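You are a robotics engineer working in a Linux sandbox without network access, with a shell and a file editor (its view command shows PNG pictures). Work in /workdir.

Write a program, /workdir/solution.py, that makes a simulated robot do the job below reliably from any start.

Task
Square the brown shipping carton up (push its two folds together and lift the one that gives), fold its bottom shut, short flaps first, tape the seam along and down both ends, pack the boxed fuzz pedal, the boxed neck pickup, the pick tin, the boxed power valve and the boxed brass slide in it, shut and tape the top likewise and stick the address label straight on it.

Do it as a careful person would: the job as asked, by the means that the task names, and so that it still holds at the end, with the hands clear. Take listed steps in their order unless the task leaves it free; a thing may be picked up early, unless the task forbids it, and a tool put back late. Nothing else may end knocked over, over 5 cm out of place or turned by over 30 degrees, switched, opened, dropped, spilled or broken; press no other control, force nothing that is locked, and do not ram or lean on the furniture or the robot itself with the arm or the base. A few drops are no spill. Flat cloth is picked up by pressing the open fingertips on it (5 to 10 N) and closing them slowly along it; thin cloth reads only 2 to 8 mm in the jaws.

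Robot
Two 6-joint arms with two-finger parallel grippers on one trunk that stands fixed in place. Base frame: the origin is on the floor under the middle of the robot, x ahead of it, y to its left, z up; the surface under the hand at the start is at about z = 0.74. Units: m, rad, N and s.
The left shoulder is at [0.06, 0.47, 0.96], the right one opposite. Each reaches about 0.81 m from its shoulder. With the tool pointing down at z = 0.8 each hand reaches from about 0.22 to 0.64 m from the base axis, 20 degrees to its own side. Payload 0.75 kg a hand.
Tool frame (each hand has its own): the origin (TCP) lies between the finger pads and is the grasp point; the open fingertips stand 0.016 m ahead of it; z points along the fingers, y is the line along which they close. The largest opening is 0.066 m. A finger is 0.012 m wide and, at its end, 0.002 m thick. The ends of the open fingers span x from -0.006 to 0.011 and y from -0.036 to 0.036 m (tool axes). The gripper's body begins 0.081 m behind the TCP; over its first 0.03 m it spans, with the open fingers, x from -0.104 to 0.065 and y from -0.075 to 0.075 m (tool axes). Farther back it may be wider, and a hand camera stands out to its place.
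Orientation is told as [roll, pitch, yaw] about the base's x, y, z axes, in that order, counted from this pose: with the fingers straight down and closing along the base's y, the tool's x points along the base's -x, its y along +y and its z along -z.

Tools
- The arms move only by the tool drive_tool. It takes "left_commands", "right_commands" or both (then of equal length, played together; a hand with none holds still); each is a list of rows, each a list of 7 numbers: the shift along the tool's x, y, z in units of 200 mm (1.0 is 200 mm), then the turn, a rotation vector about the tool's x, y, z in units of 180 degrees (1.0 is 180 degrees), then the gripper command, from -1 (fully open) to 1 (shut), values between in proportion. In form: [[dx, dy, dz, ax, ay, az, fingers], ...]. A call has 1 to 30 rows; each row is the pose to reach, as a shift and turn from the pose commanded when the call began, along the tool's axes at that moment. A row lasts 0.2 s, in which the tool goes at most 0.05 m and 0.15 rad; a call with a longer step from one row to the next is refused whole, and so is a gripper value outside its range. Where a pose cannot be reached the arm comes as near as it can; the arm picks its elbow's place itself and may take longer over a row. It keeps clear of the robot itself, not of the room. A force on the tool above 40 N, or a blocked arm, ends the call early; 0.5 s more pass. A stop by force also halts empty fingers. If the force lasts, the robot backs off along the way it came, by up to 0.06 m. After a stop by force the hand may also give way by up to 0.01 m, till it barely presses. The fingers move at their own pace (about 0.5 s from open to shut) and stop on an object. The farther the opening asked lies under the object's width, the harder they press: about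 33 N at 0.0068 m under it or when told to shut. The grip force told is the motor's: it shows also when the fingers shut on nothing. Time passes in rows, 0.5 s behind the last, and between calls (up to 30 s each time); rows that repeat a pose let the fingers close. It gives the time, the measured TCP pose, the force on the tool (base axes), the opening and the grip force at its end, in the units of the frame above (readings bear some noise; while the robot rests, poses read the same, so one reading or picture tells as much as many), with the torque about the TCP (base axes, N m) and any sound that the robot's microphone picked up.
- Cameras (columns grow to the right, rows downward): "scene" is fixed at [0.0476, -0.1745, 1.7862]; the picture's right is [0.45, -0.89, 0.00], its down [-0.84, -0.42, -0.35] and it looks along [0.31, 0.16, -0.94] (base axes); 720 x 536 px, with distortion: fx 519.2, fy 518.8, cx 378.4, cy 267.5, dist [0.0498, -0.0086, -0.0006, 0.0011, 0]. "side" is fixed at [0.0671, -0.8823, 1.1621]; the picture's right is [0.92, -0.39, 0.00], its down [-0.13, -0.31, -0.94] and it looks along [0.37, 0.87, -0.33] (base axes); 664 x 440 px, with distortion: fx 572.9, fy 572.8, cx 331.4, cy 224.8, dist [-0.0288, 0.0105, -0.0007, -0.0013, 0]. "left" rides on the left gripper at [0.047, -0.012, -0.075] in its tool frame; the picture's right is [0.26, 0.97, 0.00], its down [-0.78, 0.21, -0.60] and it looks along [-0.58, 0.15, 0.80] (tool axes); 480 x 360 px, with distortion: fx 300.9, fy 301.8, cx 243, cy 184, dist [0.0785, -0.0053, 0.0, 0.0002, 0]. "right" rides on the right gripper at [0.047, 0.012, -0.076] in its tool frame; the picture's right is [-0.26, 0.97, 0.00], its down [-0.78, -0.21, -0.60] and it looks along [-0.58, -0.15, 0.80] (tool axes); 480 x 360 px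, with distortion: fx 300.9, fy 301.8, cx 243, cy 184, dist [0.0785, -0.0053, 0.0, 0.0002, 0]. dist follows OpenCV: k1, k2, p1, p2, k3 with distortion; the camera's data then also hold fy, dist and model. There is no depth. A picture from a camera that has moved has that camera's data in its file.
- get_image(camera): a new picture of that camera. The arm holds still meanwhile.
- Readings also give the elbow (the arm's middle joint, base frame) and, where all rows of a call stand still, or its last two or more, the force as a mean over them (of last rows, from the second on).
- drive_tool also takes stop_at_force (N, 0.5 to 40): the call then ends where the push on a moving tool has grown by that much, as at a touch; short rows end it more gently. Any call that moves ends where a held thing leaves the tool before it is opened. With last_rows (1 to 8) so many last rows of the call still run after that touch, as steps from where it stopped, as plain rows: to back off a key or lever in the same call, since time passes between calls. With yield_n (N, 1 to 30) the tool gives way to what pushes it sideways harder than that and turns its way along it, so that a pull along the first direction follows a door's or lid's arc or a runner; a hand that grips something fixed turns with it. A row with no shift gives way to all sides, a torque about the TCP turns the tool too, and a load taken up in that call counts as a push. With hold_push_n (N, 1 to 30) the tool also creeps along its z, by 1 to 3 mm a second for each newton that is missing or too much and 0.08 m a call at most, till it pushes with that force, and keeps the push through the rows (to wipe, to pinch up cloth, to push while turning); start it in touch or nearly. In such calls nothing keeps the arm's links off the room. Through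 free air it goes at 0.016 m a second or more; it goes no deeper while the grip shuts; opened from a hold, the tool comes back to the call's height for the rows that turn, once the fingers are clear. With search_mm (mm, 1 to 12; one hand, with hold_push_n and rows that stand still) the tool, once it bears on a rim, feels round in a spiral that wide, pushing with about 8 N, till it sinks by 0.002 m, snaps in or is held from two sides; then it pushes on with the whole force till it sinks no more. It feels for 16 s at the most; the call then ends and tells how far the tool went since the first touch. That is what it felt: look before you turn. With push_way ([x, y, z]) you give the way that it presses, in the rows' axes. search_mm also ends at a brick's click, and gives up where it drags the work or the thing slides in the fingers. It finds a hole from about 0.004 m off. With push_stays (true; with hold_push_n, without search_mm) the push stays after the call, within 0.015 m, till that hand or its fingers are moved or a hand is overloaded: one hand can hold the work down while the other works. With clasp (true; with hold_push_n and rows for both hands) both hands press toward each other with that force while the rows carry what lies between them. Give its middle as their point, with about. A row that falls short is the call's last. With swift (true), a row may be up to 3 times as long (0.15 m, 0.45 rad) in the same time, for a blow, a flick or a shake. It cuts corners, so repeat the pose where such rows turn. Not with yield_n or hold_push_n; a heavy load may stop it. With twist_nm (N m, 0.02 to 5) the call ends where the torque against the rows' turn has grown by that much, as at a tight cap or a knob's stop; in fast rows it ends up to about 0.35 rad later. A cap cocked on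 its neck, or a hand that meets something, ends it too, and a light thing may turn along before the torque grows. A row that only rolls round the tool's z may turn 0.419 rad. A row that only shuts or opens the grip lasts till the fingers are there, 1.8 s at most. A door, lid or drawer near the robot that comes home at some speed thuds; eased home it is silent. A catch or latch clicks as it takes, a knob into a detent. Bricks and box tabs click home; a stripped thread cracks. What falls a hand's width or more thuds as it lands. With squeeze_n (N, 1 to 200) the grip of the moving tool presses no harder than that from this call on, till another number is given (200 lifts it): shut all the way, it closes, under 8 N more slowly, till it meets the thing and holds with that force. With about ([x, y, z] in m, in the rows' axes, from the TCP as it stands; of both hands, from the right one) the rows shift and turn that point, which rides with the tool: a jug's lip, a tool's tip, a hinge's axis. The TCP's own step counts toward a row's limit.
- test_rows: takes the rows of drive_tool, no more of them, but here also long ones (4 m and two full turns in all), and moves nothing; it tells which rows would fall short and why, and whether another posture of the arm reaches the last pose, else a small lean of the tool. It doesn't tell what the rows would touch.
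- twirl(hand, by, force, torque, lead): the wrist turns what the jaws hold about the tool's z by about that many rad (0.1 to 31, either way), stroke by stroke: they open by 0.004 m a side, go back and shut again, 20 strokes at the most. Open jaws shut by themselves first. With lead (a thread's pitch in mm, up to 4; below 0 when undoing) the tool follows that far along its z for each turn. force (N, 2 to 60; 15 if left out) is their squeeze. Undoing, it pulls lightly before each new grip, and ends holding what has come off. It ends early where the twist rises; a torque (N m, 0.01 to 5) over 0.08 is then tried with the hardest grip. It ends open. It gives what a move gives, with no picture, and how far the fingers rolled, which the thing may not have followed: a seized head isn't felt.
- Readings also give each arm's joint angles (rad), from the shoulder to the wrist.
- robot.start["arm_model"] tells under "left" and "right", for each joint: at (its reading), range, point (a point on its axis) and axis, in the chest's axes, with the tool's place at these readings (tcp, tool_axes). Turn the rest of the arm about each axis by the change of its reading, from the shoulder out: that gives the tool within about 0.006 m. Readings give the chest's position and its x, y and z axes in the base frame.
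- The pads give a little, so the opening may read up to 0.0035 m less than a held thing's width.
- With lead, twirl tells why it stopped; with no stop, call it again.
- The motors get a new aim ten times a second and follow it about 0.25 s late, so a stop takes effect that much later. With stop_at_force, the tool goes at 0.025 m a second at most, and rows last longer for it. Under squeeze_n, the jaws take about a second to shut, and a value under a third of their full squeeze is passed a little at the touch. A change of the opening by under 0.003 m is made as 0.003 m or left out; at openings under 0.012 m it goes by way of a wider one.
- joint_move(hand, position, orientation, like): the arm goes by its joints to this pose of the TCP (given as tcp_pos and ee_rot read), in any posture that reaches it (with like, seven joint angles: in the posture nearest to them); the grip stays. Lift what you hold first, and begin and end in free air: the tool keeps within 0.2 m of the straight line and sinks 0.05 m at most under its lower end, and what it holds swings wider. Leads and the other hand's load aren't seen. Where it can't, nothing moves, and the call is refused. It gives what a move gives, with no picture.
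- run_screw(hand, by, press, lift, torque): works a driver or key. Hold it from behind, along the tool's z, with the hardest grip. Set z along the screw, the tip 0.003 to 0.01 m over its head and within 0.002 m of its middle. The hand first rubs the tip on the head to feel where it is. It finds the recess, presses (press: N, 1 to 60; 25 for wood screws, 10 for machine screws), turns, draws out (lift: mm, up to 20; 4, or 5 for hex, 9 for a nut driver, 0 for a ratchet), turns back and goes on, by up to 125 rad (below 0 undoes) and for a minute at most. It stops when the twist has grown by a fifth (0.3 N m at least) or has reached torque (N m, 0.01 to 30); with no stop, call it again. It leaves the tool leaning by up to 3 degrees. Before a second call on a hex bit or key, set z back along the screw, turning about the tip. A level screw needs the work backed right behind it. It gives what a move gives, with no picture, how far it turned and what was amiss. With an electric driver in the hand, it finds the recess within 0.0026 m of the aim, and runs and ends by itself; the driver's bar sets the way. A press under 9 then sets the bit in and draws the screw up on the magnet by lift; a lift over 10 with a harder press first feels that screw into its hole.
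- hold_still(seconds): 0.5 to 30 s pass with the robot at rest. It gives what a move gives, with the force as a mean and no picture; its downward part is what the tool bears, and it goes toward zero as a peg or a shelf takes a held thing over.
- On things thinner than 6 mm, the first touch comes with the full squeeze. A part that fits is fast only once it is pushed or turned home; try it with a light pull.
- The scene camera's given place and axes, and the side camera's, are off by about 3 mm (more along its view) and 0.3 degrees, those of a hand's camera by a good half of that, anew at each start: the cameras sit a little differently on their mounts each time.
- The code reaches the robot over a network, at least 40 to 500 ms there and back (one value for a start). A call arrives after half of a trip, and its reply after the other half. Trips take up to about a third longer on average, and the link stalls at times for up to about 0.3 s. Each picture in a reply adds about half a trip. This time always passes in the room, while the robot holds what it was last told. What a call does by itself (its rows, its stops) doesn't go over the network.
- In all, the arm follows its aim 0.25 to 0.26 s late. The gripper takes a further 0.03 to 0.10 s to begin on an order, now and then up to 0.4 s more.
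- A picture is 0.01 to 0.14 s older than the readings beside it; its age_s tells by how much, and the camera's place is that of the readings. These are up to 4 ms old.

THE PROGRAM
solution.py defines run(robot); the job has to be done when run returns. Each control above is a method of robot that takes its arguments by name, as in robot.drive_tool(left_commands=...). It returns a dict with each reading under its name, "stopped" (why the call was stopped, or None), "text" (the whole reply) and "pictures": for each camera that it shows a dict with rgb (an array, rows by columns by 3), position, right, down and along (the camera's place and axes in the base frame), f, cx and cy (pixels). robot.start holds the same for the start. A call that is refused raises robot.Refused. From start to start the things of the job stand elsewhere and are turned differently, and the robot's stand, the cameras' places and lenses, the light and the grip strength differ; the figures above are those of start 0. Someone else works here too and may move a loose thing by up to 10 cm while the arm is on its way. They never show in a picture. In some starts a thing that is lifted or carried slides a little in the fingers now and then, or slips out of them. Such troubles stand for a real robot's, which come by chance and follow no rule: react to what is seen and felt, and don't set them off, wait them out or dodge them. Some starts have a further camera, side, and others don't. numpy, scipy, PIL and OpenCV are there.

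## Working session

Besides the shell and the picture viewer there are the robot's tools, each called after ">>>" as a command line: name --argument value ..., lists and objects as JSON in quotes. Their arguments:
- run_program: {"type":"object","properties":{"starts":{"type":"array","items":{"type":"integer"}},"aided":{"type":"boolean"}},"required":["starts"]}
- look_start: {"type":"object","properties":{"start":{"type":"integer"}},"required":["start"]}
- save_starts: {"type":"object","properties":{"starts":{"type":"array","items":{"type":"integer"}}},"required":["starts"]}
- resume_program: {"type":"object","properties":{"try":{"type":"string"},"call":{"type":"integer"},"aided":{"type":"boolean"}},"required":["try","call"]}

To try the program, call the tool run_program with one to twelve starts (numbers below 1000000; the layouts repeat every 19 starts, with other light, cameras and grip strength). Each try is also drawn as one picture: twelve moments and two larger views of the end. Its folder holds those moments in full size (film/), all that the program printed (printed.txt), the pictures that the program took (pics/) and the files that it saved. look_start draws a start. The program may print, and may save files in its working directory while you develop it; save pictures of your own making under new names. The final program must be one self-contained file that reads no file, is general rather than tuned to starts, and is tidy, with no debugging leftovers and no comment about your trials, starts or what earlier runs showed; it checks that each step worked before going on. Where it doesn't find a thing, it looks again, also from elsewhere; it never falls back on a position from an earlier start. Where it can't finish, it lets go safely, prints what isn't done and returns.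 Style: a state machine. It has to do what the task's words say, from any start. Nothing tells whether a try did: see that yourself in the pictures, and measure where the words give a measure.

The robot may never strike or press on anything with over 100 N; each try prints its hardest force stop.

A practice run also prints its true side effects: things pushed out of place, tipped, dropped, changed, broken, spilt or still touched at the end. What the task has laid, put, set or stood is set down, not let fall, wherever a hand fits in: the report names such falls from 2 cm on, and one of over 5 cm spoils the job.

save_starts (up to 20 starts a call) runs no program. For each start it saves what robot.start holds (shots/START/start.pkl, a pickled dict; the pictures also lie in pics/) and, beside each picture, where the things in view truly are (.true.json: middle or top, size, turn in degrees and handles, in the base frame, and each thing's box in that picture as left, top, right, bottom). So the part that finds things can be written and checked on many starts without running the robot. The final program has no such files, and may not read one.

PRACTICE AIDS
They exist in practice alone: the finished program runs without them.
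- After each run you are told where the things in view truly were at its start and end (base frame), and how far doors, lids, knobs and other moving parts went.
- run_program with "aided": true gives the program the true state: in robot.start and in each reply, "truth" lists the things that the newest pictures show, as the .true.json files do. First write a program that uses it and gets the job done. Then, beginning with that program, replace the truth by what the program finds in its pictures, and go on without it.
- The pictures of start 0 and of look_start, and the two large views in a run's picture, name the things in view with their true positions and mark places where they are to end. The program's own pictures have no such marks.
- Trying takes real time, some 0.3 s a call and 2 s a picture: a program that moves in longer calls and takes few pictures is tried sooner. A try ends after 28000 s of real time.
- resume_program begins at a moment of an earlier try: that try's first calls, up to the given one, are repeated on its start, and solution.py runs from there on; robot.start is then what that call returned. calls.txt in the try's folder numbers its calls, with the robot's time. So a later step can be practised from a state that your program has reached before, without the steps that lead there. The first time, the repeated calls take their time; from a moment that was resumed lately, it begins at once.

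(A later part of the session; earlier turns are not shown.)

View /workdir/v/f1.png

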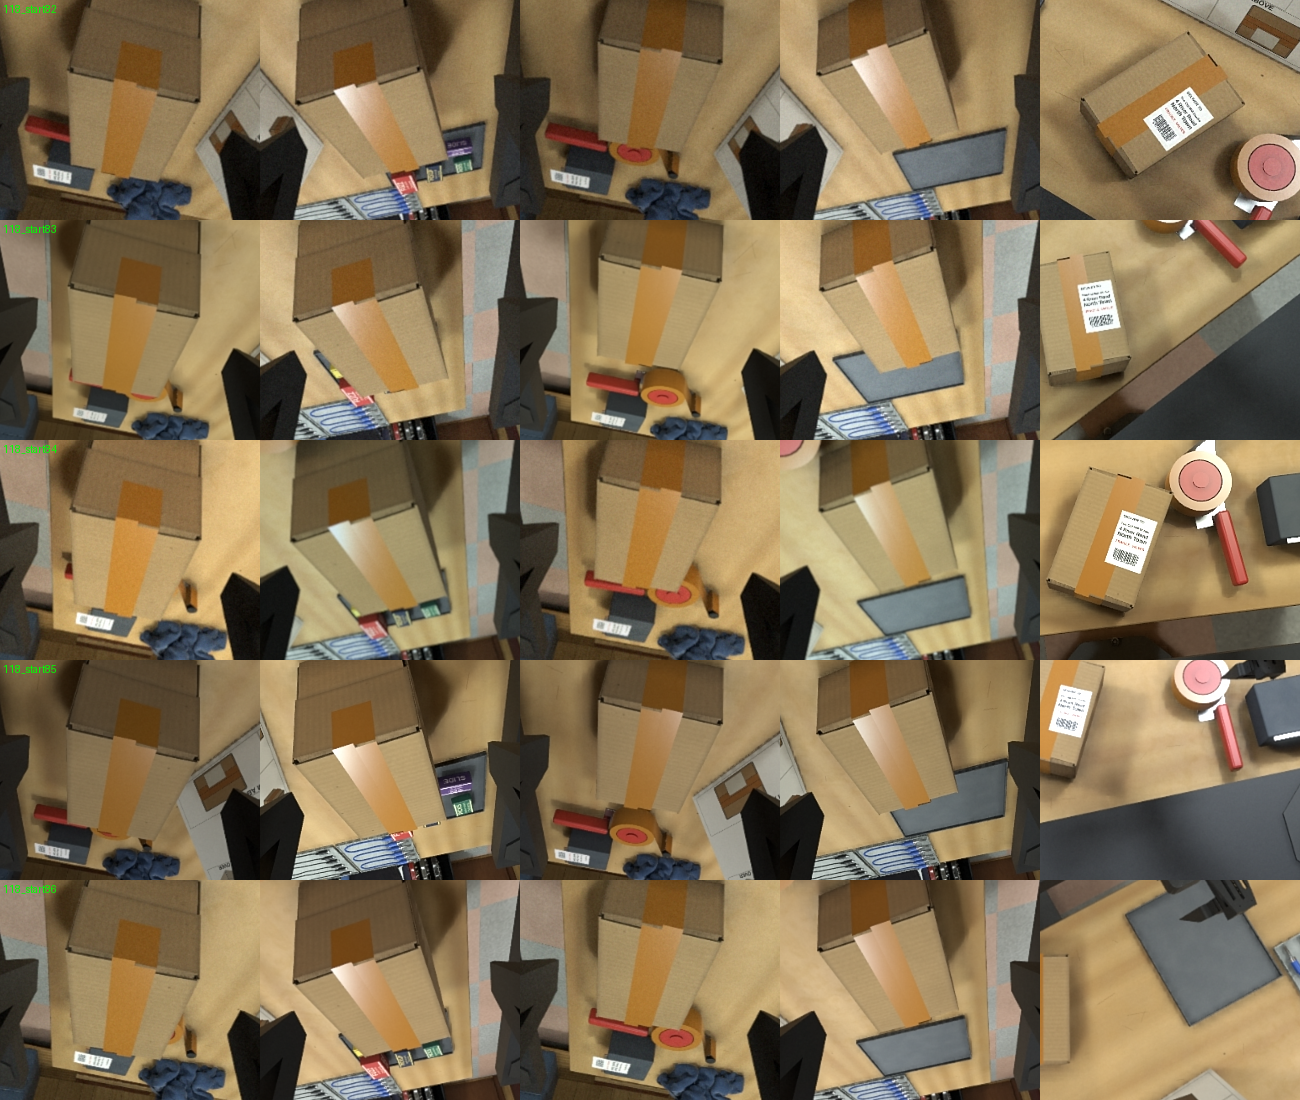

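View /workdir/v/f2.png

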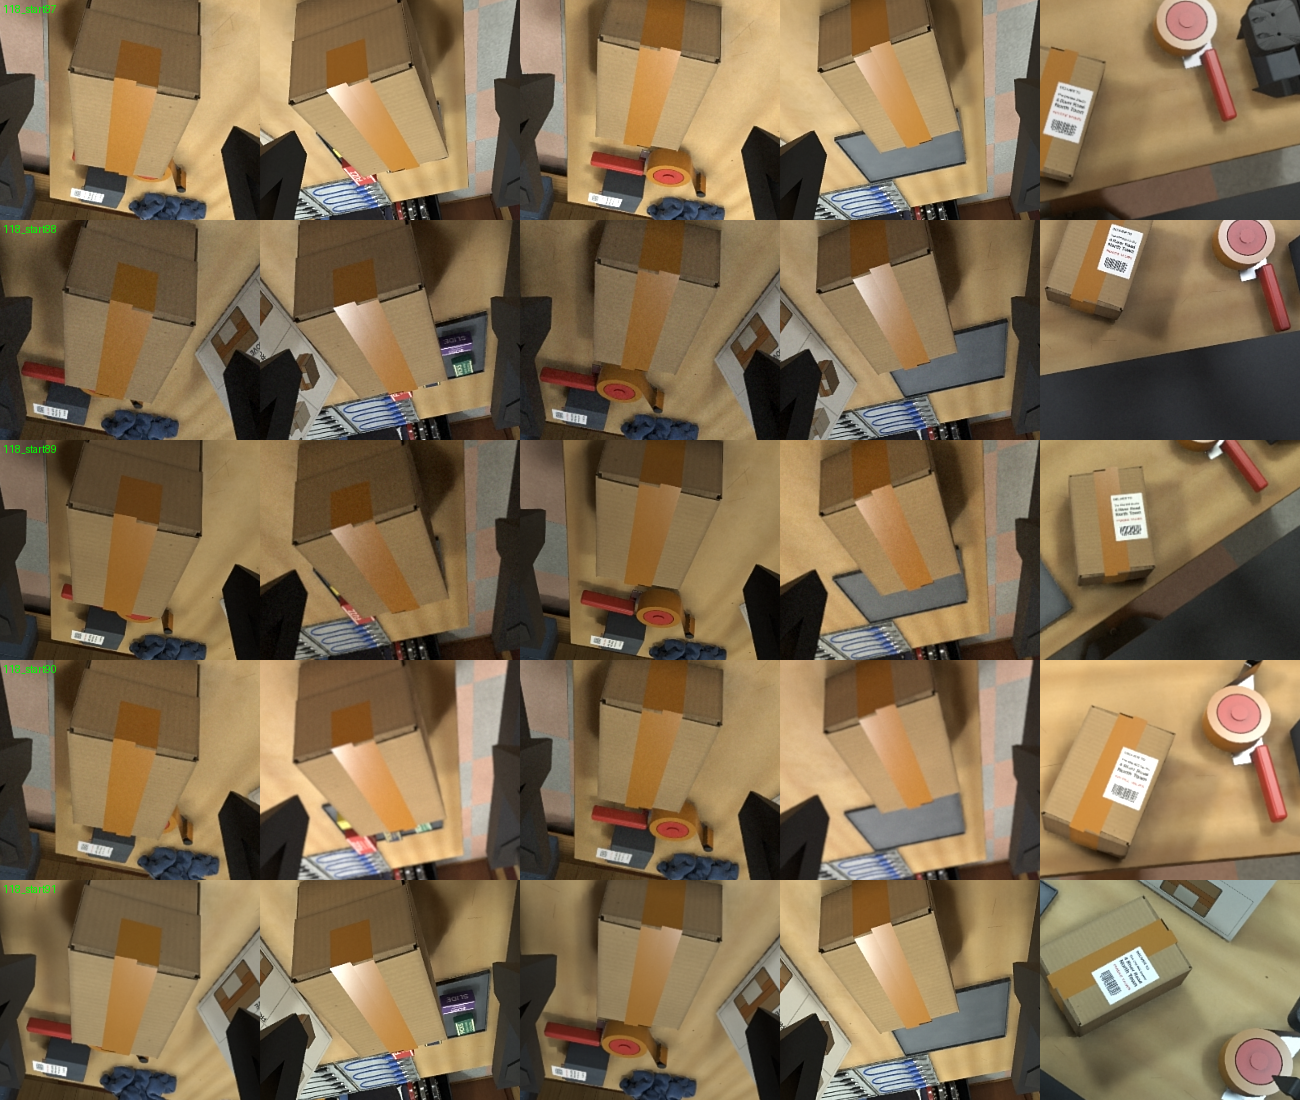

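View /workdir/runs/118_start86/film/11_1110s.png

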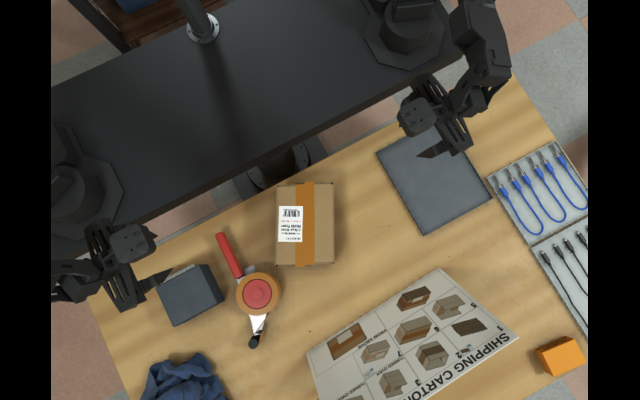

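>>> run_program --starts '[92,93,94,95,96,97,98,99,100]' --aided false

```text
start 92: the program ran to its end; ended at 985 s after 612 calls; force stops 0; side effects: none; picture: runs/119_start92/film.png
truly, at the start (base frame, m): boxed fuzz pedal middle [0.415, 0.407, 0.768], turned -88.0 degrees; brown shipping carton inside top [0.224, 0.113, 0.813], turned -73.0 degrees; boxed neck pickup middle [0.332, 0.412, 0.759], turned -93.0 degrees; pick tin middle [0.25, 0.422, 0.754], turned -85.0 degrees; boxed power valve middle [0.395, 0.309, 0.762], turned 1.0 degrees; boxed brass slide middle [0.265, 0.32, 0.759], turned -4.0 degrees; address label middle [0.262, -0.35, 0.815], turned -90.0 degrees; brown shipping carton back wall middle [0.307, -0.009, 0.751], turned to 178.0 degrees (shut 90.0, open 0.0); brown shipping carton back bottom flap middle [0.224, -0.033, 0.751], turned to 0.0 degrees (shut 90.0, open 0.0); brown shipping carton right wall middle [0.316, -0.038, 0.744], turned to 2.0 degrees (shut 90.0, open 0.0); brown shipping carton back top flap middle [0.39, 0.016, 0.751], turned to 0.0 degrees (shut 90.0, open 0.0); brown shipping carton right bottom flap middle [0.236, -0.061, 0.744], turned to -0.0 degrees (shut 90.0, open 0.0); brown shipping carton left wall middle [0.258, 0.154, 0.748], turned to 2.0 degrees (shut 90.0, open 0.0); brown shipping carton right top flap middle [0.394, -0.014, 0.744], turned to -0.0 degrees (shut 90.0, open 0.0); brown shipping carton front bottom flap middle [0.184, 0.101, 0.742], turned to 0.0 degrees (shut 90.0, open 0.0); order tray middle [0.33, 0.372, 0.746], turned -90.0 degrees
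truly, at the end (base frame, m): brown shipping carton middle [0.417, 0.062, 0.792], turned -28.0 degrees; boxed fuzz pedal middle [0.378, 0.03, 0.771], turned -27.0 degrees; brown shipping carton inside top [0.384, -0.002, 0.748], turned -28.0 degrees; boxed neck pickup middle [0.335, -0.012, 0.762], turned -29.0 degrees; pick tin middle [0.377, 0.032, 0.805], turned -28.0 degrees; boxed power valve middle [0.339, -0.012, 0.795], turned -27.0 degrees; boxed brass slide middle [0.42, -0.053, 0.762], turned 152.0 degrees; address label middle [0.373, -0.034, 0.845], turned -116.0 degrees; label feeder middle [0.3, -0.349, 0.777], turned -91.0 degrees; red tape gun middle [0.353, -0.208, 0.769], turned -3.0 degrees; brown shipping carton back top flap middle [0.373, -0.037, 0.843], turned to 90.3 degrees (shut 90.0, open 0.0); brown shipping carton front top flap middle [0.401, 0.03, 0.843], turned to 90.2 degrees (shut 90.0, open 0.0); brown shipping carton left top flap middle [0.329, 0.029, 0.839], turned to 89.9 degrees (shut 90.0, open 0.0); brown shipping carton right top flap middle [0.445, -0.035, 0.839], turned to 89.9 degrees (shut 90.0, open 0.0); brown shipping carton back wall middle [0.357, -0.068, 0.792], turned to 92.7 degrees (shut 90.0, open 0.0); order tray middle [0.33, 0.372, 0.746], turned -90.0 degrees
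truly, parts that move: brown shipping carton back wall turns from 90 (shut) to 0 (open) degrees: 178 at the start, 45 to 178 on the way, 92.7 at the end; brown shipping carton back bottom flap turns from 90 (shut) to 0 (open) degrees: 0 at the start, 0 to 90.3 on the way, 90 at the end; brown shipping carton right wall turns from 90 (shut) to 0 (open) degrees: 2 at the start, 2 to 135 on the way, 87.3 at the end; brown shipping carton back top flap turns from 90 (shut) to 0 (open) degrees: 0 at the start, -66 to 90.3 on the way, 90.3 at the end; brown shipping carton right bottom flap turns from 90 (shut) to 0 (open) degrees: -0 at the start, -0 to 98.9 on the way, 89.7 at the end; brown shipping carton left wall turns from 90 (shut) to 0 (open) degrees: 2 at the start, 2 to 100.7 on the way, 87.3 at the end; brown shipping carton right top flap turns from 90 (shut) to 0 (open) degrees: -0 at the start, -0 to 98.6 on the way, 89.9 at the end; brown shipping carton front bottom flap turns from 90 (shut) to 0 (open) degrees: 0 at the start, 0 to 90.3 on the way, 90 at the end
The carton is packed, taped and labelled.

start 93: the program ran to its end; ended at 1187 s after 662 calls; force stops 0; side effects: none; picture: runs/119_start93/film.png
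truly, at the start (base frame, m): brown shipping carton middle [0.41, 0.18, 0.742], turned -90.0 degrees; boxed fuzz pedal middle [0.515, 0.457, 0.768], turned -88.0 degrees; brown shipping carton inside top [0.365, 0.18, 0.813], turned -90.0 degrees; boxed neck pickup middle [0.432, 0.462, 0.759], turned -93.0 degrees; pick tin middle [0.35, 0.472, 0.754], turned -85.0 degrees; boxed power valve middle [0.495, 0.359, 0.762], turned 1.0 degrees; boxed brass slide middle [0.365, 0.37, 0.759], turned -4.0 degrees; address label middle [0.362, -0.3, 0.815], turned -90.0 degrees; brown shipping carton back bottom flap middle [0.324, 0.04, 0.751], turned to 0.0 degrees (shut 90.0, open 0.0); brown shipping carton back wall middle [0.41, 0.04, 0.751], turned to 178.0 degrees (shut 90.0, open 0.0); brown shipping carton front bottom flap middle [0.324, 0.18, 0.742], turned to 0.0 degrees (shut 90.0, open 0.0); brown shipping carton left bottom flap middle [0.328, 0.21, 0.748], turned to 0.0 degrees (shut 90.0, open 0.0); brown shipping carton back top flap middle [0.496, 0.04, 0.751], turned to 0.0 degrees (shut 90.0, open 0.0); brown shipping carton left wall middle [0.41, 0.21, 0.748], turned to 2.0 degrees (shut 90.0, open 0.0); red tape gun middle [0.44, -0.155, 0.769], turned 5.0 degrees; order tray middle [0.43, 0.422, 0.746], turned -90.0 degrees
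truly, at the end (base frame, m): brown shipping carton middle [0.415, 0.107, 0.792], turned -28.0 degrees; boxed fuzz pedal middle [0.379, 0.08, 0.77], turned -26.0 degrees; brown shipping carton inside top [0.381, 0.044, 0.748], turned -28.0 degrees; boxed neck pickup middle [0.336, 0.035, 0.762], turned 151.0 degrees; pick tin middle [0.375, 0.077, 0.805], turned -29.0 degrees; boxed power valve middle [0.336, 0.029, 0.795], turned -29.0 degrees; boxed brass slide middle [0.414, -0.005, 0.762], turned 153.0 degrees; address label middle [0.372, 0.008, 0.845], turned -118.0 degrees; label feeder middle [0.4, -0.3, 0.777], turned -90.0 degrees; brown shipping carton back top flap middle [0.37, 0.009, 0.843], turned to 90.2 degrees (shut 90.0, open 0.0); brown shipping carton front top flap middle [0.398, 0.076, 0.843], turned to 90.2 degrees (shut 90.0, open 0.0); brown shipping carton left top flap middle [0.326, 0.075, 0.839], turned to 89.9 degrees (shut 90.0, open 0.0); red tape gun middle [0.438, -0.155, 0.769], turned 3.0 degrees; brown shipping carton right top flap middle [0.442, 0.01, 0.839], turned to 89.9 degrees (shut 90.0, open 0.0); brown shipping carton back wall middle [0.353, -0.022, 0.792], turned to 92.7 degrees (shut 90.0, open 0.0); order tray middle [0.43, 0.422, 0.746], turned -90.0 degrees
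truly, parts that move: brown shipping carton back bottom flap turns from 90 (shut) to 0 (open) degrees: 0 at the start, 0 to 90.3 on the way, 90 at the end; brown shipping carton back wall turns from 90 (shut) to 0 (open) degrees: 178 at the start, 45 to 178 on the way, 92.7 at the end; brown shipping carton front bottom flap turns from 90 (shut) to 0 (open) degrees: 0 at the start, 0 to 90.3 on the way, 90 at the end; brown shipping carton left bottom flap turns from 90 (shut) to 0 (open) degrees: 0 at the start, 0 to 99 on the way, 89.7 at the end; brown shipping carton back top flap turns from 90 (shut) to 0 (open) degrees: 0 at the start, -63.4 to 90.3 on the way, 90.2 at the end; brown shipping carton left wall turns from 90 (shut) to 0 (open) degrees: 2 at the start, 2 to 135 on the way, 87.3 at the end; brown shipping carton left top flap turns from 90 (shut) to 0 (open) degrees: 0 at the start, 0 to 97.8 on the way, 89.9 at the end; brown shipping carton front top flap turns from 90 (shut) to 0 (open) degrees: 0 at the start, -70.3 to 90.3 on the way, 90.2 at the end
take_good: the tin is not in the grip
The carton is packed, taped and labelled.

start 94: the program ran to its end; ended at 1157 s after 674 calls; force stops 0; side effects: none; picture: runs/119_start94/film.png
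truly, at the start (base frame, m): brown shipping carton middle [0.41, 0.18, 0.742], turned -90.0 degrees; boxed fuzz pedal middle [0.515, 0.457, 0.768], turned -88.0 degrees; brown shipping carton inside top [0.365, 0.18, 0.813], turned -90.0 degrees; boxed neck pickup middle [0.432, 0.462, 0.759], turned -93.0 degrees; pick tin middle [0.35, 0.472, 0.754], turned -85.0 degrees; boxed power valve middle [0.495, 0.359, 0.762], turned 1.0 degrees; boxed brass slide middle [0.365, 0.37, 0.759], turned -4.0 degrees; address label middle [0.362, -0.3, 0.815], turned -90.0 degrees; brown shipping carton back bottom flap middle [0.324, 0.04, 0.751], turned to 0.0 degrees (shut 90.0, open 0.0); brown shipping carton back wall middle [0.41, 0.04, 0.751], turned to 178.0 degrees (shut 90.0, open 0.0); brown shipping carton front bottom flap middle [0.324, 0.18, 0.742], turned to 0.0 degrees (shut 90.0, open 0.0); brown shipping carton left bottom flap middle [0.328, 0.21, 0.748], turned to 0.0 degrees (shut 90.0, open 0.0); order tray middle [0.43, 0.422, 0.746], turned -90.0 degrees; brown shipping carton left wall middle [0.41, 0.21, 0.748], turned to 2.0 degrees (shut 90.0, open 0.0); brown shipping carton back top flap middle [0.496, 0.04, 0.751], turned to 0.0 degrees (shut 90.0, open 0.0); red tape gun middle [0.44, -0.155, 0.769], turned 5.0 degrees
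truly, at the end (base frame, m): brown shipping carton middle [0.424, 0.111, 0.792], turned -27.0 degrees; boxed fuzz pedal middle [0.383, 0.082, 0.771], turned -23.0 degrees; brown shipping carton inside top [0.391, 0.047, 0.748], turned -27.0 degrees; boxed neck pickup middle [0.344, 0.037, 0.762], turned 154.0 degrees; pick tin middle [0.385, 0.079, 0.805], turned -27.0 degrees; boxed power valve middle [0.342, 0.037, 0.795], turned -27.0 degrees; boxed brass slide middle [0.426, 0.002, 0.762], turned 155.0 degrees; address label middle [0.382, 0.013, 0.845], turned -116.0 degrees; label feeder middle [0.4, -0.3, 0.777], turned -90.0 degrees; brown shipping carton back top flap middle [0.381, 0.012, 0.843], turned to 90.3 degrees (shut 90.0, open 0.0); brown shipping carton front top flap middle [0.408, 0.079, 0.843], turned to 90.2 degrees (shut 90.0, open 0.0); brown shipping carton left top flap middle [0.336, 0.077, 0.839], turned to 89.9 degrees (shut 90.0, open 0.0); red tape gun middle [0.442, -0.156, 0.769], turned 3.0 degrees; brown shipping carton right top flap middle [0.452, 0.014, 0.839], turned to 89.9 degrees (shut 90.0, open 0.0); brown shipping carton back wall middle [0.365, -0.02, 0.792], turned to 92.8 degrees (shut 90.0, open 0.0); order tray middle [0.43, 0.423, 0.746], turned -90.0 degrees
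truly, parts that move: brown shipping carton back bottom flap turns from 90 (shut) to 0 (open) degrees: 0 at the start, 0 to 90.5 on the way, 90 at the end; brown shipping carton back wall turns from 90 (shut) to 0 (open) degrees: 178 at the start, 45 to 178 on the way, 92.8 at the end; brown shipping carton front bottom flap turns from 90 (shut) to 0 (open) degrees: 0 at the start, 0 to 90.3 on the way, 90 at the end; brown shipping carton left bottom flap turns from 90 (shut) to 0 (open) degrees: 0 at the start, 0 to 105.9 on the way, 89.7 at the end; brown shipping carton left wall turns from 90 (shut) to 0 (open) degrees: 2 at the start, 2 to 135 on the way, 87.2 at the end; brown shipping carton back top flap turns from 90 (shut) to 0 (open) degrees: 0 at the start, -68.3 to 90.4 on the way, 90.3 at the end; brown shipping carton left top flap turns from 90 (shut) to 0 (open) degrees: 0 at the start, 0 to 100.9 on the way, 89.9 at the end; brown shipping carton front top flap turns from 90 (shut) to 0 (open) degrees: 0 at the start, -78.3 to 90.6 on the way, 90.2 at the end
square: the carton does not open
The carton is packed, taped and labelled.

start 95: the program ran to its end; ended at 924 s after 625 calls; force stops 0; side effects: none; picture: runs/119_start95/film.png
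truly, at the start (base frame, m): brown shipping carton middle [0.329, 0.079, 0.742], turned -97.0 degrees; boxed fuzz pedal middle [0.415, 0.357, 0.768], turned -88.0 degrees; brown shipping carton inside top [0.285, 0.085, 0.813], turned -97.0 degrees; boxed neck pickup middle [0.332, 0.362, 0.759], turned -93.0 degrees; pick tin middle [0.25, 0.372, 0.754], turned -85.0 degrees; boxed power valve middle [0.395, 0.259, 0.762], turned 1.0 degrees; boxed brass slide middle [0.265, 0.27, 0.759], turned -4.0 degrees; address label middle [0.262, -0.4, 0.815], turned -90.0 degrees; label feeder middle [0.3, -0.4, 0.777], turned -90.0 degrees; blue tour t-shirt middle [0.541, -0.537, 0.786], its own corners (two of the hem, then the upper outer ends) [[0.584, -0.438, 0.742], [0.565, -0.47, 0.741], [0.502, -0.44, 0.771], [0.515, -0.441, 0.744]], the middle of its top edge [0.52, -0.595, 0.819], 12% lying open; order tray middle [0.33, 0.322, 0.746], turned -90.0 degrees; patch plug middle [0.448, 0.466, 0.75], turned -90.0 degrees; patch plug middle [0.448, 0.506, 0.75], turned -90.0 degrees; red tape gun middle [0.328, -0.246, 0.769], turned 6.0 degrees; patch plug middle [0.448, 0.538, 0.75], turned -90.0 degrees; patch plug middle [0.448, 0.578, 0.75], turned -90.0 degrees
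truly, at the end (base frame, m): brown shipping carton middle [0.416, 0.065, 0.792], turned -27.0 degrees; boxed fuzz pedal middle [0.377, 0.035, 0.771], turned -24.0 degrees; brown shipping carton inside top [0.383, 0.001, 0.748], turned -27.0 degrees; boxed neck pickup middle [0.338, -0.01, 0.762], turned -27.0 degrees; pick tin middle [0.377, 0.034, 0.805], turned -27.0 degrees; boxed power valve middle [0.334, -0.008, 0.795], turned -27.0 degrees; boxed brass slide middle [0.419, -0.045, 0.762], turned 154.0 degrees; address label middle [0.372, -0.031, 0.845], turned -115.0 degrees; red tape gun middle [0.327, -0.247, 0.769], turned 4.0 degrees; brown shipping carton back top flap middle [0.372, -0.034, 0.843], turned to 90.3 degrees (shut 90.0, open 0.0); brown shipping carton front top flap middle [0.399, 0.033, 0.843], turned to 90.2 degrees (shut 90.0, open 0.0); brown shipping carton left top flap middle [0.327, 0.031, 0.839], turned to 89.9 degrees (shut 90.0, open 0.0); order tray middle [0.33, 0.322, 0.746], turned -90.0 degrees; label feeder middle [0.3, -0.4, 0.777], turned -90.0 degrees; brown shipping carton right top flap middle [0.444, -0.032, 0.839], turned to 89.9 degrees (shut 90.0, open 0.0); brown shipping carton back wall middle [0.356, -0.066, 0.792], turned to 92.6 degrees (shut 90.0, open 0.0)
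truly, parts that move: brown shipping carton left bottom flap turns from 90 (shut) to 0 (open) degrees: 0 at the start, 0 to 102.1 on the way, 89.7 at the end; brown shipping carton left top flap turns from 90 (shut) to 0 (open) degrees: 0 at the start, 0 to 100.8 on the way, 89.9 at the end; brown shipping carton left wall turns from 90 (shut) to 0 (open) degrees: 2 at the start, 2 to 135 on the way, 87.4 at the end; brown shipping carton back top flap turns from 90 (shut) to 0 (open) degrees: 0 at the start, -64.5 to 90.3 on the way, 90.3 at the end; brown shipping carton right top flap turns from 90 (shut) to 0 (open) degrees: -0 at the start, -0 to 103.8 on the way, 89.9 at the end; brown shipping carton front top flap turns from 90 (shut) to 0 (open) degrees: 0 at the start, -74.5 to 90.4 on the way, 90.2 at the end; brown shipping carton right wall turns from 90 (shut) to 0 (open) degrees: 2 at the start, 2 to 135 on the way, 87.4 at the end; brown shipping carton back wall turns from 90 (shut) to 0 (open) degrees: 178 at the start, 45 to 178 on the way, 92.6 at the end
The carton is packed, taped and labelled.

start 96: the program ran to its end; ended at 979 s after 647 calls; force stops 0; side effects: none; picture: runs/119_start96/film.png
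truly, at the start (base frame, m): brown shipping carton middle [0.375, 0.021, 0.742], turned -65.0 degrees; boxed fuzz pedal middle [0.515, 0.307, 0.768], turned -88.0 degrees; brown shipping carton inside top [0.335, 0.002, 0.813], turned -65.0 degrees; boxed neck pickup middle [0.432, 0.312, 0.759], turned -93.0 degrees; pick tin middle [0.35, 0.322, 0.754], turned -85.0 degrees; boxed power valve middle [0.495, 0.209, 0.762], turned 1.0 degrees; boxed brass slide middle [0.365, 0.22, 0.759], turned -4.0 degrees; address label middle [0.362, -0.45, 0.815], turned -90.0 degrees; brown shipping carton back bottom flap middle [0.357, -0.142, 0.751], turned to 0.0 degrees (shut 90.0, open 0.0); brown shipping carton back wall middle [0.435, -0.106, 0.751], turned to 178.0 degrees (shut 90.0, open 0.0); brown shipping carton front bottom flap middle [0.297, -0.016, 0.742], turned to 0.0 degrees (shut 90.0, open 0.0); brown shipping carton left bottom flap middle [0.288, 0.013, 0.748], turned to 0.0 degrees (shut 90.0, open 0.0); brown shipping carton left wall middle [0.363, 0.048, 0.748], turned to 2.0 degrees (shut 90.0, open 0.0); order tray middle [0.43, 0.272, 0.746], turned -90.0 degrees; brown shipping carton back top flap middle [0.513, -0.069, 0.751], turned to 0.0 degrees (shut 90.0, open 0.0); brown shipping carton front top flap middle [0.454, 0.058, 0.742], turned to 0.0 degrees (shut 90.0, open 0.0)
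truly, at the end (base frame, m): brown shipping carton middle [0.417, 0.061, 0.792], turned -29.0 degrees; boxed fuzz pedal middle [0.376, 0.031, 0.771], turned -26.0 degrees; brown shipping carton inside top [0.382, -0.002, 0.748], turned -29.0 degrees; boxed neck pickup middle [0.329, -0.011, 0.762], turned -31.0 degrees; pick tin middle [0.377, 0.029, 0.805], turned -30.0 degrees; boxed power valve middle [0.33, -0.007, 0.795], turned -30.0 degrees; boxed brass slide middle [0.413, -0.05, 0.762], turned 151.0 degrees; address label middle [0.373, -0.035, 0.845], turned -119.0 degrees; brown shipping carton back top flap middle [0.37, -0.036, 0.843], turned to 90.3 degrees (shut 90.0, open 0.0); brown shipping carton front top flap middle [0.399, 0.03, 0.843], turned to 90.2 degrees (shut 90.0, open 0.0); brown shipping carton left top flap middle [0.327, 0.03, 0.839], turned to 90.0 degrees (shut 90.0, open 0.0); order tray middle [0.43, 0.272, 0.746], turned -90.0 degrees; red tape gun middle [0.457, -0.304, 0.769], turned 2.0 degrees; brown shipping carton right top flap middle [0.441, -0.037, 0.839], turned to 90.0 degrees (shut 90.0, open 0.0); brown shipping carton back wall middle [0.352, -0.068, 0.792], turned to 92.7 degrees (shut 90.0, open 0.0); label feeder middle [0.4, -0.45, 0.777], turned -90.0 degrees
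truly, parts that move: brown shipping carton back bottom flap turns from 90 (shut) to 0 (open) degrees: 0 at the start, -1.4 to 90.5 on the way, 90 at the end; brown shipping carton back wall turns from 90 (shut) to 0 (open) degrees: 178 at the start, 45 to 178 on the way, 92.7 at the end; brown shipping carton front bottom flap turns from 90 (shut) to 0 (open) degrees: 0 at the start, -1.4 to 90.3 on the way, 90 at the end; brown shipping carton left bottom flap turns from 90 (shut) to 0 (open) degrees: 0 at the start, 0 to 109.1 on the way, 89.7 at the end; brown shipping carton left wall turns from 90 (shut) to 0 (open) degrees: 2 at the start, 2 to 135 on the way, 87.3 at the end; brown shipping carton back top flap turns from 90 (shut) to 0 (open) degrees: 0 at the start, -73.4 to 90.3 on the way, 90.3 at the end; brown shipping carton front top flap turns from 90 (shut) to 0 (open) degrees: 0 at the start, -76.6 to 90.6 on the way, 90.2 at the end; brown shipping carton right bottom flap turns from 90 (shut) to 0 (open) degrees: -0 at the start, -0 to 110.9 on the way, 89.7 at the end
The carton is packed, taped and labelled.

start 97: the program ran to its end; ended at 1168 s after 642 calls; force stops 0; side effects: none; picture: runs/119_start97/film.png
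truly, at the start (base frame, m): brown shipping carton middle [0.337, -0.022, 0.742], turned -77.0 degrees; boxed fuzz pedal middle [0.465, 0.257, 0.768], turned -88.0 degrees; brown shipping carton inside top [0.294, -0.033, 0.813], turned -77.0 degrees; boxed neck pickup middle [0.382, 0.262, 0.759], turned -93.0 degrees; pick tin middle [0.3, 0.272, 0.754], turned -85.0 degrees; boxed power valve middle [0.445, 0.159, 0.762], turned 1.0 degrees; boxed brass slide middle [0.315, 0.17, 0.759], turned -4.0 degrees; address label middle [0.312, -0.5, 0.815], turned -90.0 degrees; brown shipping carton back wall middle [0.369, -0.158, 0.751], turned to 178.0 degrees (shut 90.0, open 0.0); brown shipping carton left wall middle [0.33, 0.007, 0.748], turned to 2.0 degrees (shut 90.0, open 0.0); brown shipping carton back bottom flap middle [0.285, -0.178, 0.751], turned to 0.0 degrees (shut 90.0, open 0.0); brown shipping carton front bottom flap middle [0.253, -0.042, 0.742], turned to 0.0 degrees (shut 90.0, open 0.0); brown shipping carton left bottom flap middle [0.25, -0.012, 0.748], turned to 0.0 degrees (shut 90.0, open 0.0); brown shipping carton back top flap middle [0.453, -0.138, 0.751], turned to 0.0 degrees (shut 90.0, open 0.0); brown shipping carton front top flap middle [0.421, -0.002, 0.742], turned to 0.0 degrees (shut 90.0, open 0.0); brown shipping carton left top flap middle [0.41, 0.026, 0.748], turned to 0.0 degrees (shut 90.0, open 0.0)
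truly, at the end (base frame, m): brown shipping carton middle [0.414, 0.027, 0.792], turned -28.0 degrees; boxed fuzz pedal middle [0.38, -0.002, 0.771], turned -27.0 degrees; brown shipping carton inside top [0.381, -0.036, 0.748], turned -28.0 degrees; boxed neck pickup middle [0.333, -0.045, 0.762], turned -30.0 degrees; pick tin middle [0.373, -0.003, 0.805], turned -28.0 degrees; boxed power valve middle [0.337, -0.045, 0.795], turned -29.0 degrees; boxed brass slide middle [0.42, -0.091, 0.762], turned 153.0 degrees; address label middle [0.37, -0.068, 0.845], turned -117.0 degrees; brown shipping carton back top flap middle [0.369, -0.071, 0.843], turned to 90.2 degrees (shut 90.0, open 0.0); red tape gun middle [0.402, -0.343, 0.769], turned -4.0 degrees; brown shipping carton front top flap middle [0.398, -0.004, 0.843], turned to 90.2 degrees (shut 90.0, open 0.0); brown shipping carton left top flap middle [0.326, -0.005, 0.839], turned to 89.9 degrees (shut 90.0, open 0.0); order tray middle [0.38, 0.222, 0.746], turned -90.0 degrees; brown shipping carton right top flap middle [0.441, -0.07, 0.839], turned to 89.9 degrees (shut 90.0, open 0.0); brown shipping carton back wall middle [0.353, -0.103, 0.792], turned to 92.7 degrees (shut 90.0, open 0.0); label feeder middle [0.35, -0.5, 0.777], turned -90.0 degrees
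truly, parts that move: brown shipping carton back wall turns from 90 (shut) to 0 (open) degrees: 178 at the start, 45 to 178 on the way, 92.7 at the end; brown shipping carton left wall turns from 90 (shut) to 0 (open) degrees: 2 at the start, 2 to 135 on the way, 87.3 at the end; brown shipping carton back bottom flap turns from 90 (shut) to 0 (open) degrees: 0 at the start, 0 to 90.4 on the way, 90 at the end; brown shipping carton front bottom flap turns from 90 (shut) to 0 (open) degrees: 0 at the start, 0 to 90.3 on the way, 90 at the end; brown shipping carton left bottom flap turns from 90 (shut) to 0 (open) degrees: 0 at the start, 0 to 100.1 on the way, 89.7 at the end; brown shipping carton back top flap turns from 90 (shut) to 0 (open) degrees: 0 at the start, -70.4 to 90.3 on the way, 90.2 at the end; brown shipping carton front top flap turns from 90 (shut) to 0 (open) degrees: 0 at the start, -68.1 to 90.3 on the way, 90.2 at the end; brown shipping carton left top flap turns from 90 (shut) to 0 (open) degrees: 0 at the start, -0.1 to 101.4 on the way, 89.9 at the end
The carton is packed, taped and labelled.

start 98: the program ran to its end; ended at 1193 s after 722 calls; force stops 0; side effects: none; picture: runs/119_start98/film.png
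truly, at the start (base frame, m): boxed fuzz pedal middle [0.515, 0.357, 0.768], turned -88.0 degrees; brown shipping carton inside top [0.328, 0.075, 0.813], turned -81.0 degrees; boxed neck pickup middle [0.432, 0.362, 0.759], turned -93.0 degrees; pick tin middle [0.35, 0.372, 0.754], turned -85.0 degrees; boxed power valve middle [0.495, 0.259, 0.762], turned 1.0 degrees; boxed brass slide middle [0.365, 0.27, 0.759], turned -4.0 degrees; address label middle [0.362, -0.4, 0.815], turned -90.0 degrees; brown shipping carton back bottom flap middle [0.307, -0.069, 0.751], turned to 0.0 degrees (shut 90.0, open 0.0); brown shipping carton right bottom flap middle [0.315, -0.098, 0.744], turned to -0.0 degrees (shut 90.0, open 0.0); brown shipping carton back wall middle [0.392, -0.056, 0.751], turned to 178.0 degrees (shut 90.0, open 0.0); brown shipping carton front bottom flap middle [0.286, 0.069, 0.742], turned to 0.0 degrees (shut 90.0, open 0.0); brown shipping carton right wall middle [0.397, -0.086, 0.744], turned to 2.0 degrees (shut 90.0, open 0.0); brown shipping carton left bottom flap middle [0.286, 0.1, 0.748], turned to 0.0 degrees (shut 90.0, open 0.0); order tray middle [0.43, 0.322, 0.746], turned -90.0 degrees; brown shipping carton left wall middle [0.367, 0.112, 0.748], turned to 2.0 degrees (shut 90.0, open 0.0); brown shipping carton back top flap middle [0.478, -0.044, 0.751], turned to 0.0 degrees (shut 90.0, open 0.0)
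truly, at the end (base frame, m): brown shipping carton middle [0.406, 0.069, 0.792], turned -20.0 degrees; boxed fuzz pedal middle [0.376, 0.032, 0.771], turned -20.0 degrees; brown shipping carton inside top [0.382, 0.002, 0.748], turned -20.0 degrees; boxed neck pickup middle [0.34, -0.016, 0.762], turned -21.0 degrees; pick tin middle [0.365, 0.032, 0.805], turned -21.0 degrees; boxed power valve middle [0.336, -0.012, 0.795], turned -21.0 degrees; boxed brass slide middle [0.421, -0.046, 0.762], turned 158.0 degrees; address label middle [0.362, -0.4, 0.815], turned -90.0 degrees; label feeder middle [0.4, -0.4, 0.777], turned -90.0 degrees; order tray middle [0.43, 0.322, 0.746], turned -90.0 degrees; brown shipping carton back top flap middle [0.372, -0.041, 0.865], turned to 52.5 degrees (shut 90.0, open 0.0); brown shipping carton front top flap middle [0.397, 0.042, 0.865], turned to 52.6 degrees (shut 90.0, open 0.0)
truly, parts that move: brown shipping carton back bottom flap turns from 90 (shut) to 0 (open) degrees: 0 at the start, -0.5 to 90.4 on the way, 90 at the end; brown shipping carton right bottom flap turns from 90 (shut) to 0 (open) degrees: -0 at the start, -0 to 99.6 on the way, 89.7 at the end; brown shipping carton back wall turns from 90 (shut) to 0 (open) degrees: 178 at the start, 45 to 178 on the way, 92.6 at the end; brown shipping carton front bottom flap turns from 90 (shut) to 0 (open) degrees: 0 at the start, -0.9 to 90.3 on the way, 90 at the end; brown shipping carton right wall turns from 90 (shut) to 0 (open) degrees: 2 at the start, 2 to 135 on the way, 87.4 at the end; brown shipping carton left bottom flap turns from 90 (shut) to 0 (open) degrees: 0 at the start, 0 to 99.6 on the way, 89.7 at the end; brown shipping carton left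 wall turns from 90 (shut) to 0 (open) degrees: 2 at the start, 2 to 102.9 on the way, 87.4 at the end; brown shipping carton back top flap turns from 90 (shut) to 0 (open) degrees: 0 at the start, -67 to 90.4 on the way, 52.5 at the end
tape: stopped in row 7 (right hand): the held thing left the tool; the commanded pose is now the measured one
return_gun: the tape gun has slipped out
tape: the tape gun is not to be seen
tape: the tape gun is not to be seen
tape: the tape gun is not to be seen
tape: the tape gun's handle is not in the grip
tape: the tape gun's handle is not in the grip
Not done: shutting and taping the top; sticking the label on straight.

start 99: the program ran to its end; ended at 1033 s after 685 calls; force stops 0; side effects: none; picture: runs/119_start99/film.png
truly, at the start (base frame, m): brown shipping carton middle [0.488, 0.078, 0.742], turned -85.0 degrees; boxed fuzz pedal middle [0.565, 0.357, 0.768], turned -88.0 degrees; brown shipping carton inside top [0.443, 0.074, 0.813], turned -85.0 degrees; boxed neck pickup middle [0.482, 0.362, 0.759], turned -93.0 degrees; pick tin middle [0.4, 0.372, 0.754], turned -85.0 degrees; boxed power valve middle [0.545, 0.259, 0.762], turned 1.0 degrees; boxed brass slide middle [0.415, 0.27, 0.759], turned -4.0 degrees; address label middle [0.412, -0.4, 0.815], turned -90.0 degrees; brown shipping carton back bottom flap middle [0.414, -0.069, 0.751], turned to 0.0 degrees (shut 90.0, open 0.0); brown shipping carton right bottom flap middle [0.421, -0.099, 0.744], turned to -0.0 degrees (shut 90.0, open 0.0); order tray middle [0.48, 0.322, 0.746], turned -90.0 degrees; brown shipping carton front bottom flap middle [0.402, 0.07, 0.742], turned to 0.0 degrees (shut 90.0, open 0.0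); brown shipping carton left bottom flap middle [0.403, 0.1, 0.748], turned to 0.0 degrees (shut 90.0, open 0.0); brown shipping carton back wall middle [0.5, -0.062, 0.751], turned to 178.0 degrees (shut 90.0, open 0.0); brown shipping carton right wall middle [0.503, -0.092, 0.744], turned to 2.0 degrees (shut 90.0, open 0.0); brown shipping carton left wall middle [0.485, 0.108, 0.748], turned to 2.0 degrees (shut 90.0, open 0.0)
truly, at the end (base frame, m): brown shipping carton middle [0.455, 0.063, 0.792], turned -28.0 degrees; boxed fuzz pedal middle [0.413, 0.033, 0.771], turned -26.0 degrees; brown shipping carton inside top [0.421, 0.0, 0.748], turned -28.0 degrees; boxed neck pickup middle [0.375, -0.011, 0.762], turned -29.0 degrees; pick tin middle [0.414, 0.032, 0.805], turned -28.0 degrees; boxed power valve middle [0.375, -0.011, 0.795], turned 152.0 degrees; boxed brass slide middle [0.455, -0.043, 0.762], turned 158.0 degrees; address label middle [0.408, -0.032, 0.845], turned -117.0 degrees; brown shipping carton front top flap middle [0.438, 0.032, 0.843], turned to 90.2 degrees (shut 90.0, open 0.0); brown shipping carton left top flap middle [0.366, 0.031, 0.839], turned to 89.9 degrees (shut 90.0, open 0.0); brown shipping carton back top flap middle [0.41, -0.035, 0.843], turned to 90.2 degrees (shut 90.0, open 0.0); label feeder middle [0.45, -0.4, 0.777], turned -90.0 degrees; order tray middle [0.48, 0.322, 0.746], turned -90.0 degrees; brown shipping carton right top flap middle [0.482, -0.034, 0.839], turned to 89.9 degrees (shut 90.0, open 0.0); red tape gun middle [0.499, -0.245, 0.769], turned -2.0 degrees; brown shipping carton back wall middle [0.393, -0.067, 0.792], turned to 92.7 degrees (shut 90.0, open 0.0)
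truly, parts that move: brown shipping carton back bottom flap turns from 90 (shut) to 0 (open) degrees: 0 at the start, 0 to 90.5 on the way, 90 at the end; brown shipping carton right bottom flap turns from 90 (shut) to 0 (open) degrees: -0 at the start, -0 to 104.6 on the way, 89.7 at the end; brown shipping carton front bottom flap turns from 90 (shut) to 0 (open) degrees: 0 at the start, 0 to 90.3 on the way, 90 at the end; brown shipping carton left bottom flap turns from 90 (shut) to 0 (open) degrees: 0 at the start, 0 to 103.1 on the way, 89.7 at the end; brown shipping carton back wall turns from 90 (shut) to 0 (open) degrees: 178 at the start, 45 to 178 on the way, 92.7 at the end; brown shipping carton right wall turns from 90 (shut) to 0 (open) degrees: 2 at the start, 2 to 135 on the way, 87.3 at the end; brown shipping carton left wall turns from 90 (shut) to 0 (open) degrees: 2 at the start, 2 to 101.3 on the way, 87.3 at the end; brown shipping carton left top flap turns from 90 (shut) to 0 (open) degrees: 0 at the start, -0.4 to 101.7 on the way, 89.9 at the end
square: stopped in row 3 (left hand): the arm was blocked; the commanded pose is now the measured one
The carton is packed, taped and labelled.

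start 100: the program ran to its end; ended at 1085 s after 680 calls; force stops 0; side effects: none; picture: runs/119_start100/film.png
truly, at the start (base frame, m): brown shipping carton middle [0.344, 0.115, 0.742], turned -74.0 degrees; boxed fuzz pedal middle [0.415, 0.407, 0.768], turned -88.0 degrees; brown shipping carton inside top [0.301, 0.103, 0.813], turned -74.0 degrees; boxed neck pickup middle [0.332, 0.412, 0.759], turned -93.0 degrees; pick tin middle [0.25, 0.422, 0.754], turned -85.0 degrees; boxed power valve middle [0.395, 0.309, 0.762], turned 1.0 degrees; boxed brass slide middle [0.265, 0.32, 0.759], turned -4.0 degrees; address label middle [0.262, -0.35, 0.815], turned -90.0 degrees; brown shipping carton back bottom flap middle [0.298, -0.043, 0.751], turned to 0.0 degrees (shut 90.0, open 0.0); brown shipping carton back wall middle [0.381, -0.02, 0.751], turned to 178.0 degrees (shut 90.0, open 0.0); brown shipping carton front bottom flap middle [0.26, 0.091, 0.742], turned to 0.0 degrees (shut 90.0, open 0.0); brown shipping carton left bottom flap middle [0.256, 0.121, 0.748], turned to 0.0 degrees (shut 90.0, open 0.0); brown shipping carton left wall middle [0.335, 0.144, 0.748], turned to 2.0 degrees (shut 90.0, open 0.0); brown shipping carton back top flap middle [0.464, 0.003, 0.751], turned to 0.0 degrees (shut 90.0, open 0.0); red tape gun middle [0.351, -0.206, 0.769], turned 4.0 degrees; brown shipping carton front top flap middle [0.427, 0.138, 0.742], turned to 0.0 degrees (shut 90.0, open 0.0)
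truly, at the end (base frame, m): brown shipping carton middle [0.421, 0.064, 0.792], turned -28.0 degrees; boxed fuzz pedal middle [0.385, 0.036, 0.77], turned -25.0 degrees; brown shipping carton inside top [0.388, 0.001, 0.748], turned -28.0 degrees; boxed neck pickup middle [0.341, -0.008, 0.762], turned -29.0 degrees; pick tin middle [0.38, 0.036, 0.805], turned -27.0 degrees; boxed power valve middle [0.342, -0.006, 0.795], turned -28.0 degrees; boxed brass slide middle [0.419, -0.042, 0.762], turned 153.0 degrees; address label middle [0.374, -0.031, 0.845], turned -117.0 degrees; label feeder middle [0.301, -0.338, 0.777], turned -97.0 degrees; red tape gun middle [0.373, -0.202, 0.769], turned 2.0 degrees; brown shipping carton back top flap middle [0.376, -0.034, 0.843], turned to 90.3 degrees (shut 90.0, open 0.0); brown shipping carton front top flap middle [0.404, 0.033, 0.843], turned to 90.2 degrees (shut 90.0, open 0.0); brown shipping carton left top flap middle [0.333, 0.031, 0.839], turned to 89.9 degrees (shut 90.0, open 0.0); brown shipping carton right top flap middle [0.448, -0.033, 0.839], turned to 89.9 degrees (shut 90.0, open 0.0); brown shipping carton back wall middle [0.36, -0.066, 0.792], turned to 92.7 degrees (shut 90.0, open 0.0); order tray middle [0.33, 0.372, 0.746], turned -90.0 degrees
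truly, parts that move: brown shipping carton back bottom flap turns from 90 (shut) to 0 (open) degrees: 0 at the start, -0.1 to 90.3 on the way, 90 at the end; brown shipping carton back wall turns from 90 (shut) to 0 (open) degrees: 178 at the start, 45 to 178 on the way, 92.7 at the end; brown shipping carton front bottom flap turns from 90 (shut) to 0 (open) degrees: 0 at the start, 0 to 90.3 on the way, 90 at the end; brown shipping carton left bottom flap turns from 90 (shut) to 0 (open) degrees: 0 at the start, 0 to 100.5 on the way, 89.7 at the end; brown shipping carton left wall turns from 90 (shut) to 0 (open) degrees: 2 at the start, 2 to 135 on the way, 87.3 at the end; brown shipping carton back top flap turns from 90 (shut) to 0 (open) degrees: 0 at the start, -63.5 to 90.3 on the way, 90.3 at the end; brown shipping carton front top flap turns from 90 (shut) to 0 (open) degrees: 0 at the start, -70.9 to 90.3 on the way, 90.2 at the end; brown shipping carton left top flap turns from 90 (shut) to 0 (open) degrees: 0 at the start, 0 to 100.7 on the way, 89.9 at the end
stick_label: the label is not to be seen
The carton is packed, taped and labelled.
```

```bash
cd /workdir
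ls runs/119_start98 runs/119_start98/film; ls runs/119_start98/pics | tail -130 | grep png | tr '\n' ' '; echo; awk '$2>820' runs/119_start98/calls.txt | awk '{printf "%s %s %s; ", $1,$2,substr($4,1,3)}' | cut -c1-2500
```

```text
runs/119_start98:
calls.txt
film
film.png
pics
printed.txt
solution.py

runs/119_start98/film:
00_0s.png
01_126s.png
02_427s.png
03_641s.png
04_798s.png
05_885s.png
06_939s.png
07_998s.png
08_1045s.png
09_1069s.png
10_1155s.png
11_1193s.png
557_right.png 559_scene.png 566_scene.png 567_right.png 569_scene.png 570_right.png 572_scene.png 573_right.png 575_scene.png 576_right.png 578_scene.png 579_right.png 589_scene.png 590_left.png 591_right.png 593_scene.png 600_scene.png 601_right.png 603_scene.png 604_right.png 606_scene.png 607_right.png 609_scene.png 610_right.png 612_scene.png 613_right.png 623_scene.png 624_left.png 625_right.png 627_scene.png 634_scene.png 635_right.png 637_scene.png 638_right.png 640_scene.png 641_right.png 643_scene.png 644_right.png 646_scene.png 647_right.png 656_scene.png 657_left.png 658_right.png 660_scene.png 669_scene.png 670_left.png 671_right.png 673_scene.png 680_scene.png 681_right.png 683_scene.png 684_right.png 707_scene.png 708_left.png 709_right.png 711_scene.png 718_scene.png 719_right.png 737_scene.png 738_left.png 739_right.png 741_scene.png 750_scene.png 751_left.png 752_right.png 
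505 821.7 dri; 506 824.0 dri; 507 825.5 dri; 508 827.3 dri; 509 830.2 dri; 510 831.9 dri; 511 833.5 dri; 512 835.2 dri; 513 836.9 dri; 514 838.8 dri; 515 840.6 dri; 516 842.3 dri; 517 849.3 dri; 518 851.0 dri; 519 851.2 get; 520 852.1 get; 521 852.7 get; 522 858.2 dri; 523 858.4 get; 524 860.6 dri; 525 861.5 dri; 526 862.5 dri; 527 864.4 dri; 528 871.2 dri; 529 872.5 dri; 530 872.7 get; 531 873.6 get; 532 875.5 dri; 533 875.7 get; 534 876.6 get; 535 878.7 dri; 536 878.9 get; 537 879.7 get; 538 881.7 dri; 539 881.9 get; 540 882.9 get; 541 885.1 dri; 542 885.3 get; 543 886.2 get; 544 888.5 dri; 545 890.2 dri; 546 893.1 dri; 547 894.4 dri; 548 896.1 dri; 549 898.2 dri; 550 903.3 dri; 551 905.7 joi; 552 907.1 dri; 553 907.3 get; 554 908.2 get; 555 908.8 get; 556 914.3 dri; 557 914.5 get; 558 916.8 dri; 559 917.9 dri; 560 918.8 dri; 561 920.7 dri; 562 927.5 dri; 563 928.6 dri; 564 928.8 get; 565 929.7 get; 566 931.7 dri; 567 931.9 get; 568 932.8 get; 569 935.1 dri; 570 935.3 get; 571 936.2 get; 572 938.3 dri; 573 938.5 get; 574 939.4 get; 575 941.5 dri; 576 941.7 get; 577 942.6 get; 578 944.8 dri; 579 946.6 dri; 580 949.5 dri; 581 950.8 dri; 582 952.5 dri; 583 954.6 dri; 584 959.5 dri; 585 962.0 joi; 586 963.1 dri; 587 963.3 get; 588 964.2 get; 589 964.8 get; 590 970.3 dri; 591 970.5 get; 592 972.8 dri; 593 973.7 dri; 594 974.6 dri; 595 976.5 dri; 596 983.5 dri; 597 984.9 dri; 598 985.1 get; 599 986.0 get; 600 988.0 dri; 601 988.2 get; 602 989.1 get; 603 991.4 dri; 604 991.6 get; 605 992.5 get; 606 994.7 dri; 607 994.8 get; 608 995.8 get; 609 997.9 dri; 610 998.0 get; 611 999.0 get; 612 1001.3 dri; 613 1003.0 dri; 614 1006.0 dri; 615 1007.3 dri; 616 1009.0 dri; 617 1011.2 dri; 618 1018.0 dri; 619 1019.7 dri; 620 1020.1 get; 621 1021.0 get; 622 1021.6 get; 623 1029.0 dri; 624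 1029.3 get; 625 1032.0 dri; 626 1033.0 dri; 627 1034.0 dri; 628 1034.9 dri; 629 1036.2 dri; 630 1037.3 dri; 631 1039.0 dri; 632 1044.9 dri; 633 1045.1 get; 634 1046.0 get; 635 1046.6 get; 636 1052.1 dri; 637 1052.3 get; 638 1054.6 dri; 639 1055.5 dri; 640 1056.4 dri; 641 1058.3 dri; 642 1065.0 dri; 643 1066.1 dri; 644 1066.4 get; 645 1067.4 get; 646 1069.3 dri; 647 1069.5 get; 648 1070.4 get; 649 1073.8 dri; 650 1074.7 dri; 651 1075.6 dri; 652 1076.5 dri; 653 1077.5 dri; 654 1078.4 dri; 655 1079.3 dri; 656 1080.2 dri; 657 1081.1 dri; 658 1082.3 dri; 659 1083.2 dri; 660 1084.1 dri; 661 1085.0 dri; 662 1086.7 dri; 663 1088.0 dri; 664 1089.7 dri; 665 1092.6 dri; 666 1094.1 dri; 667 1095.9 dri;
```

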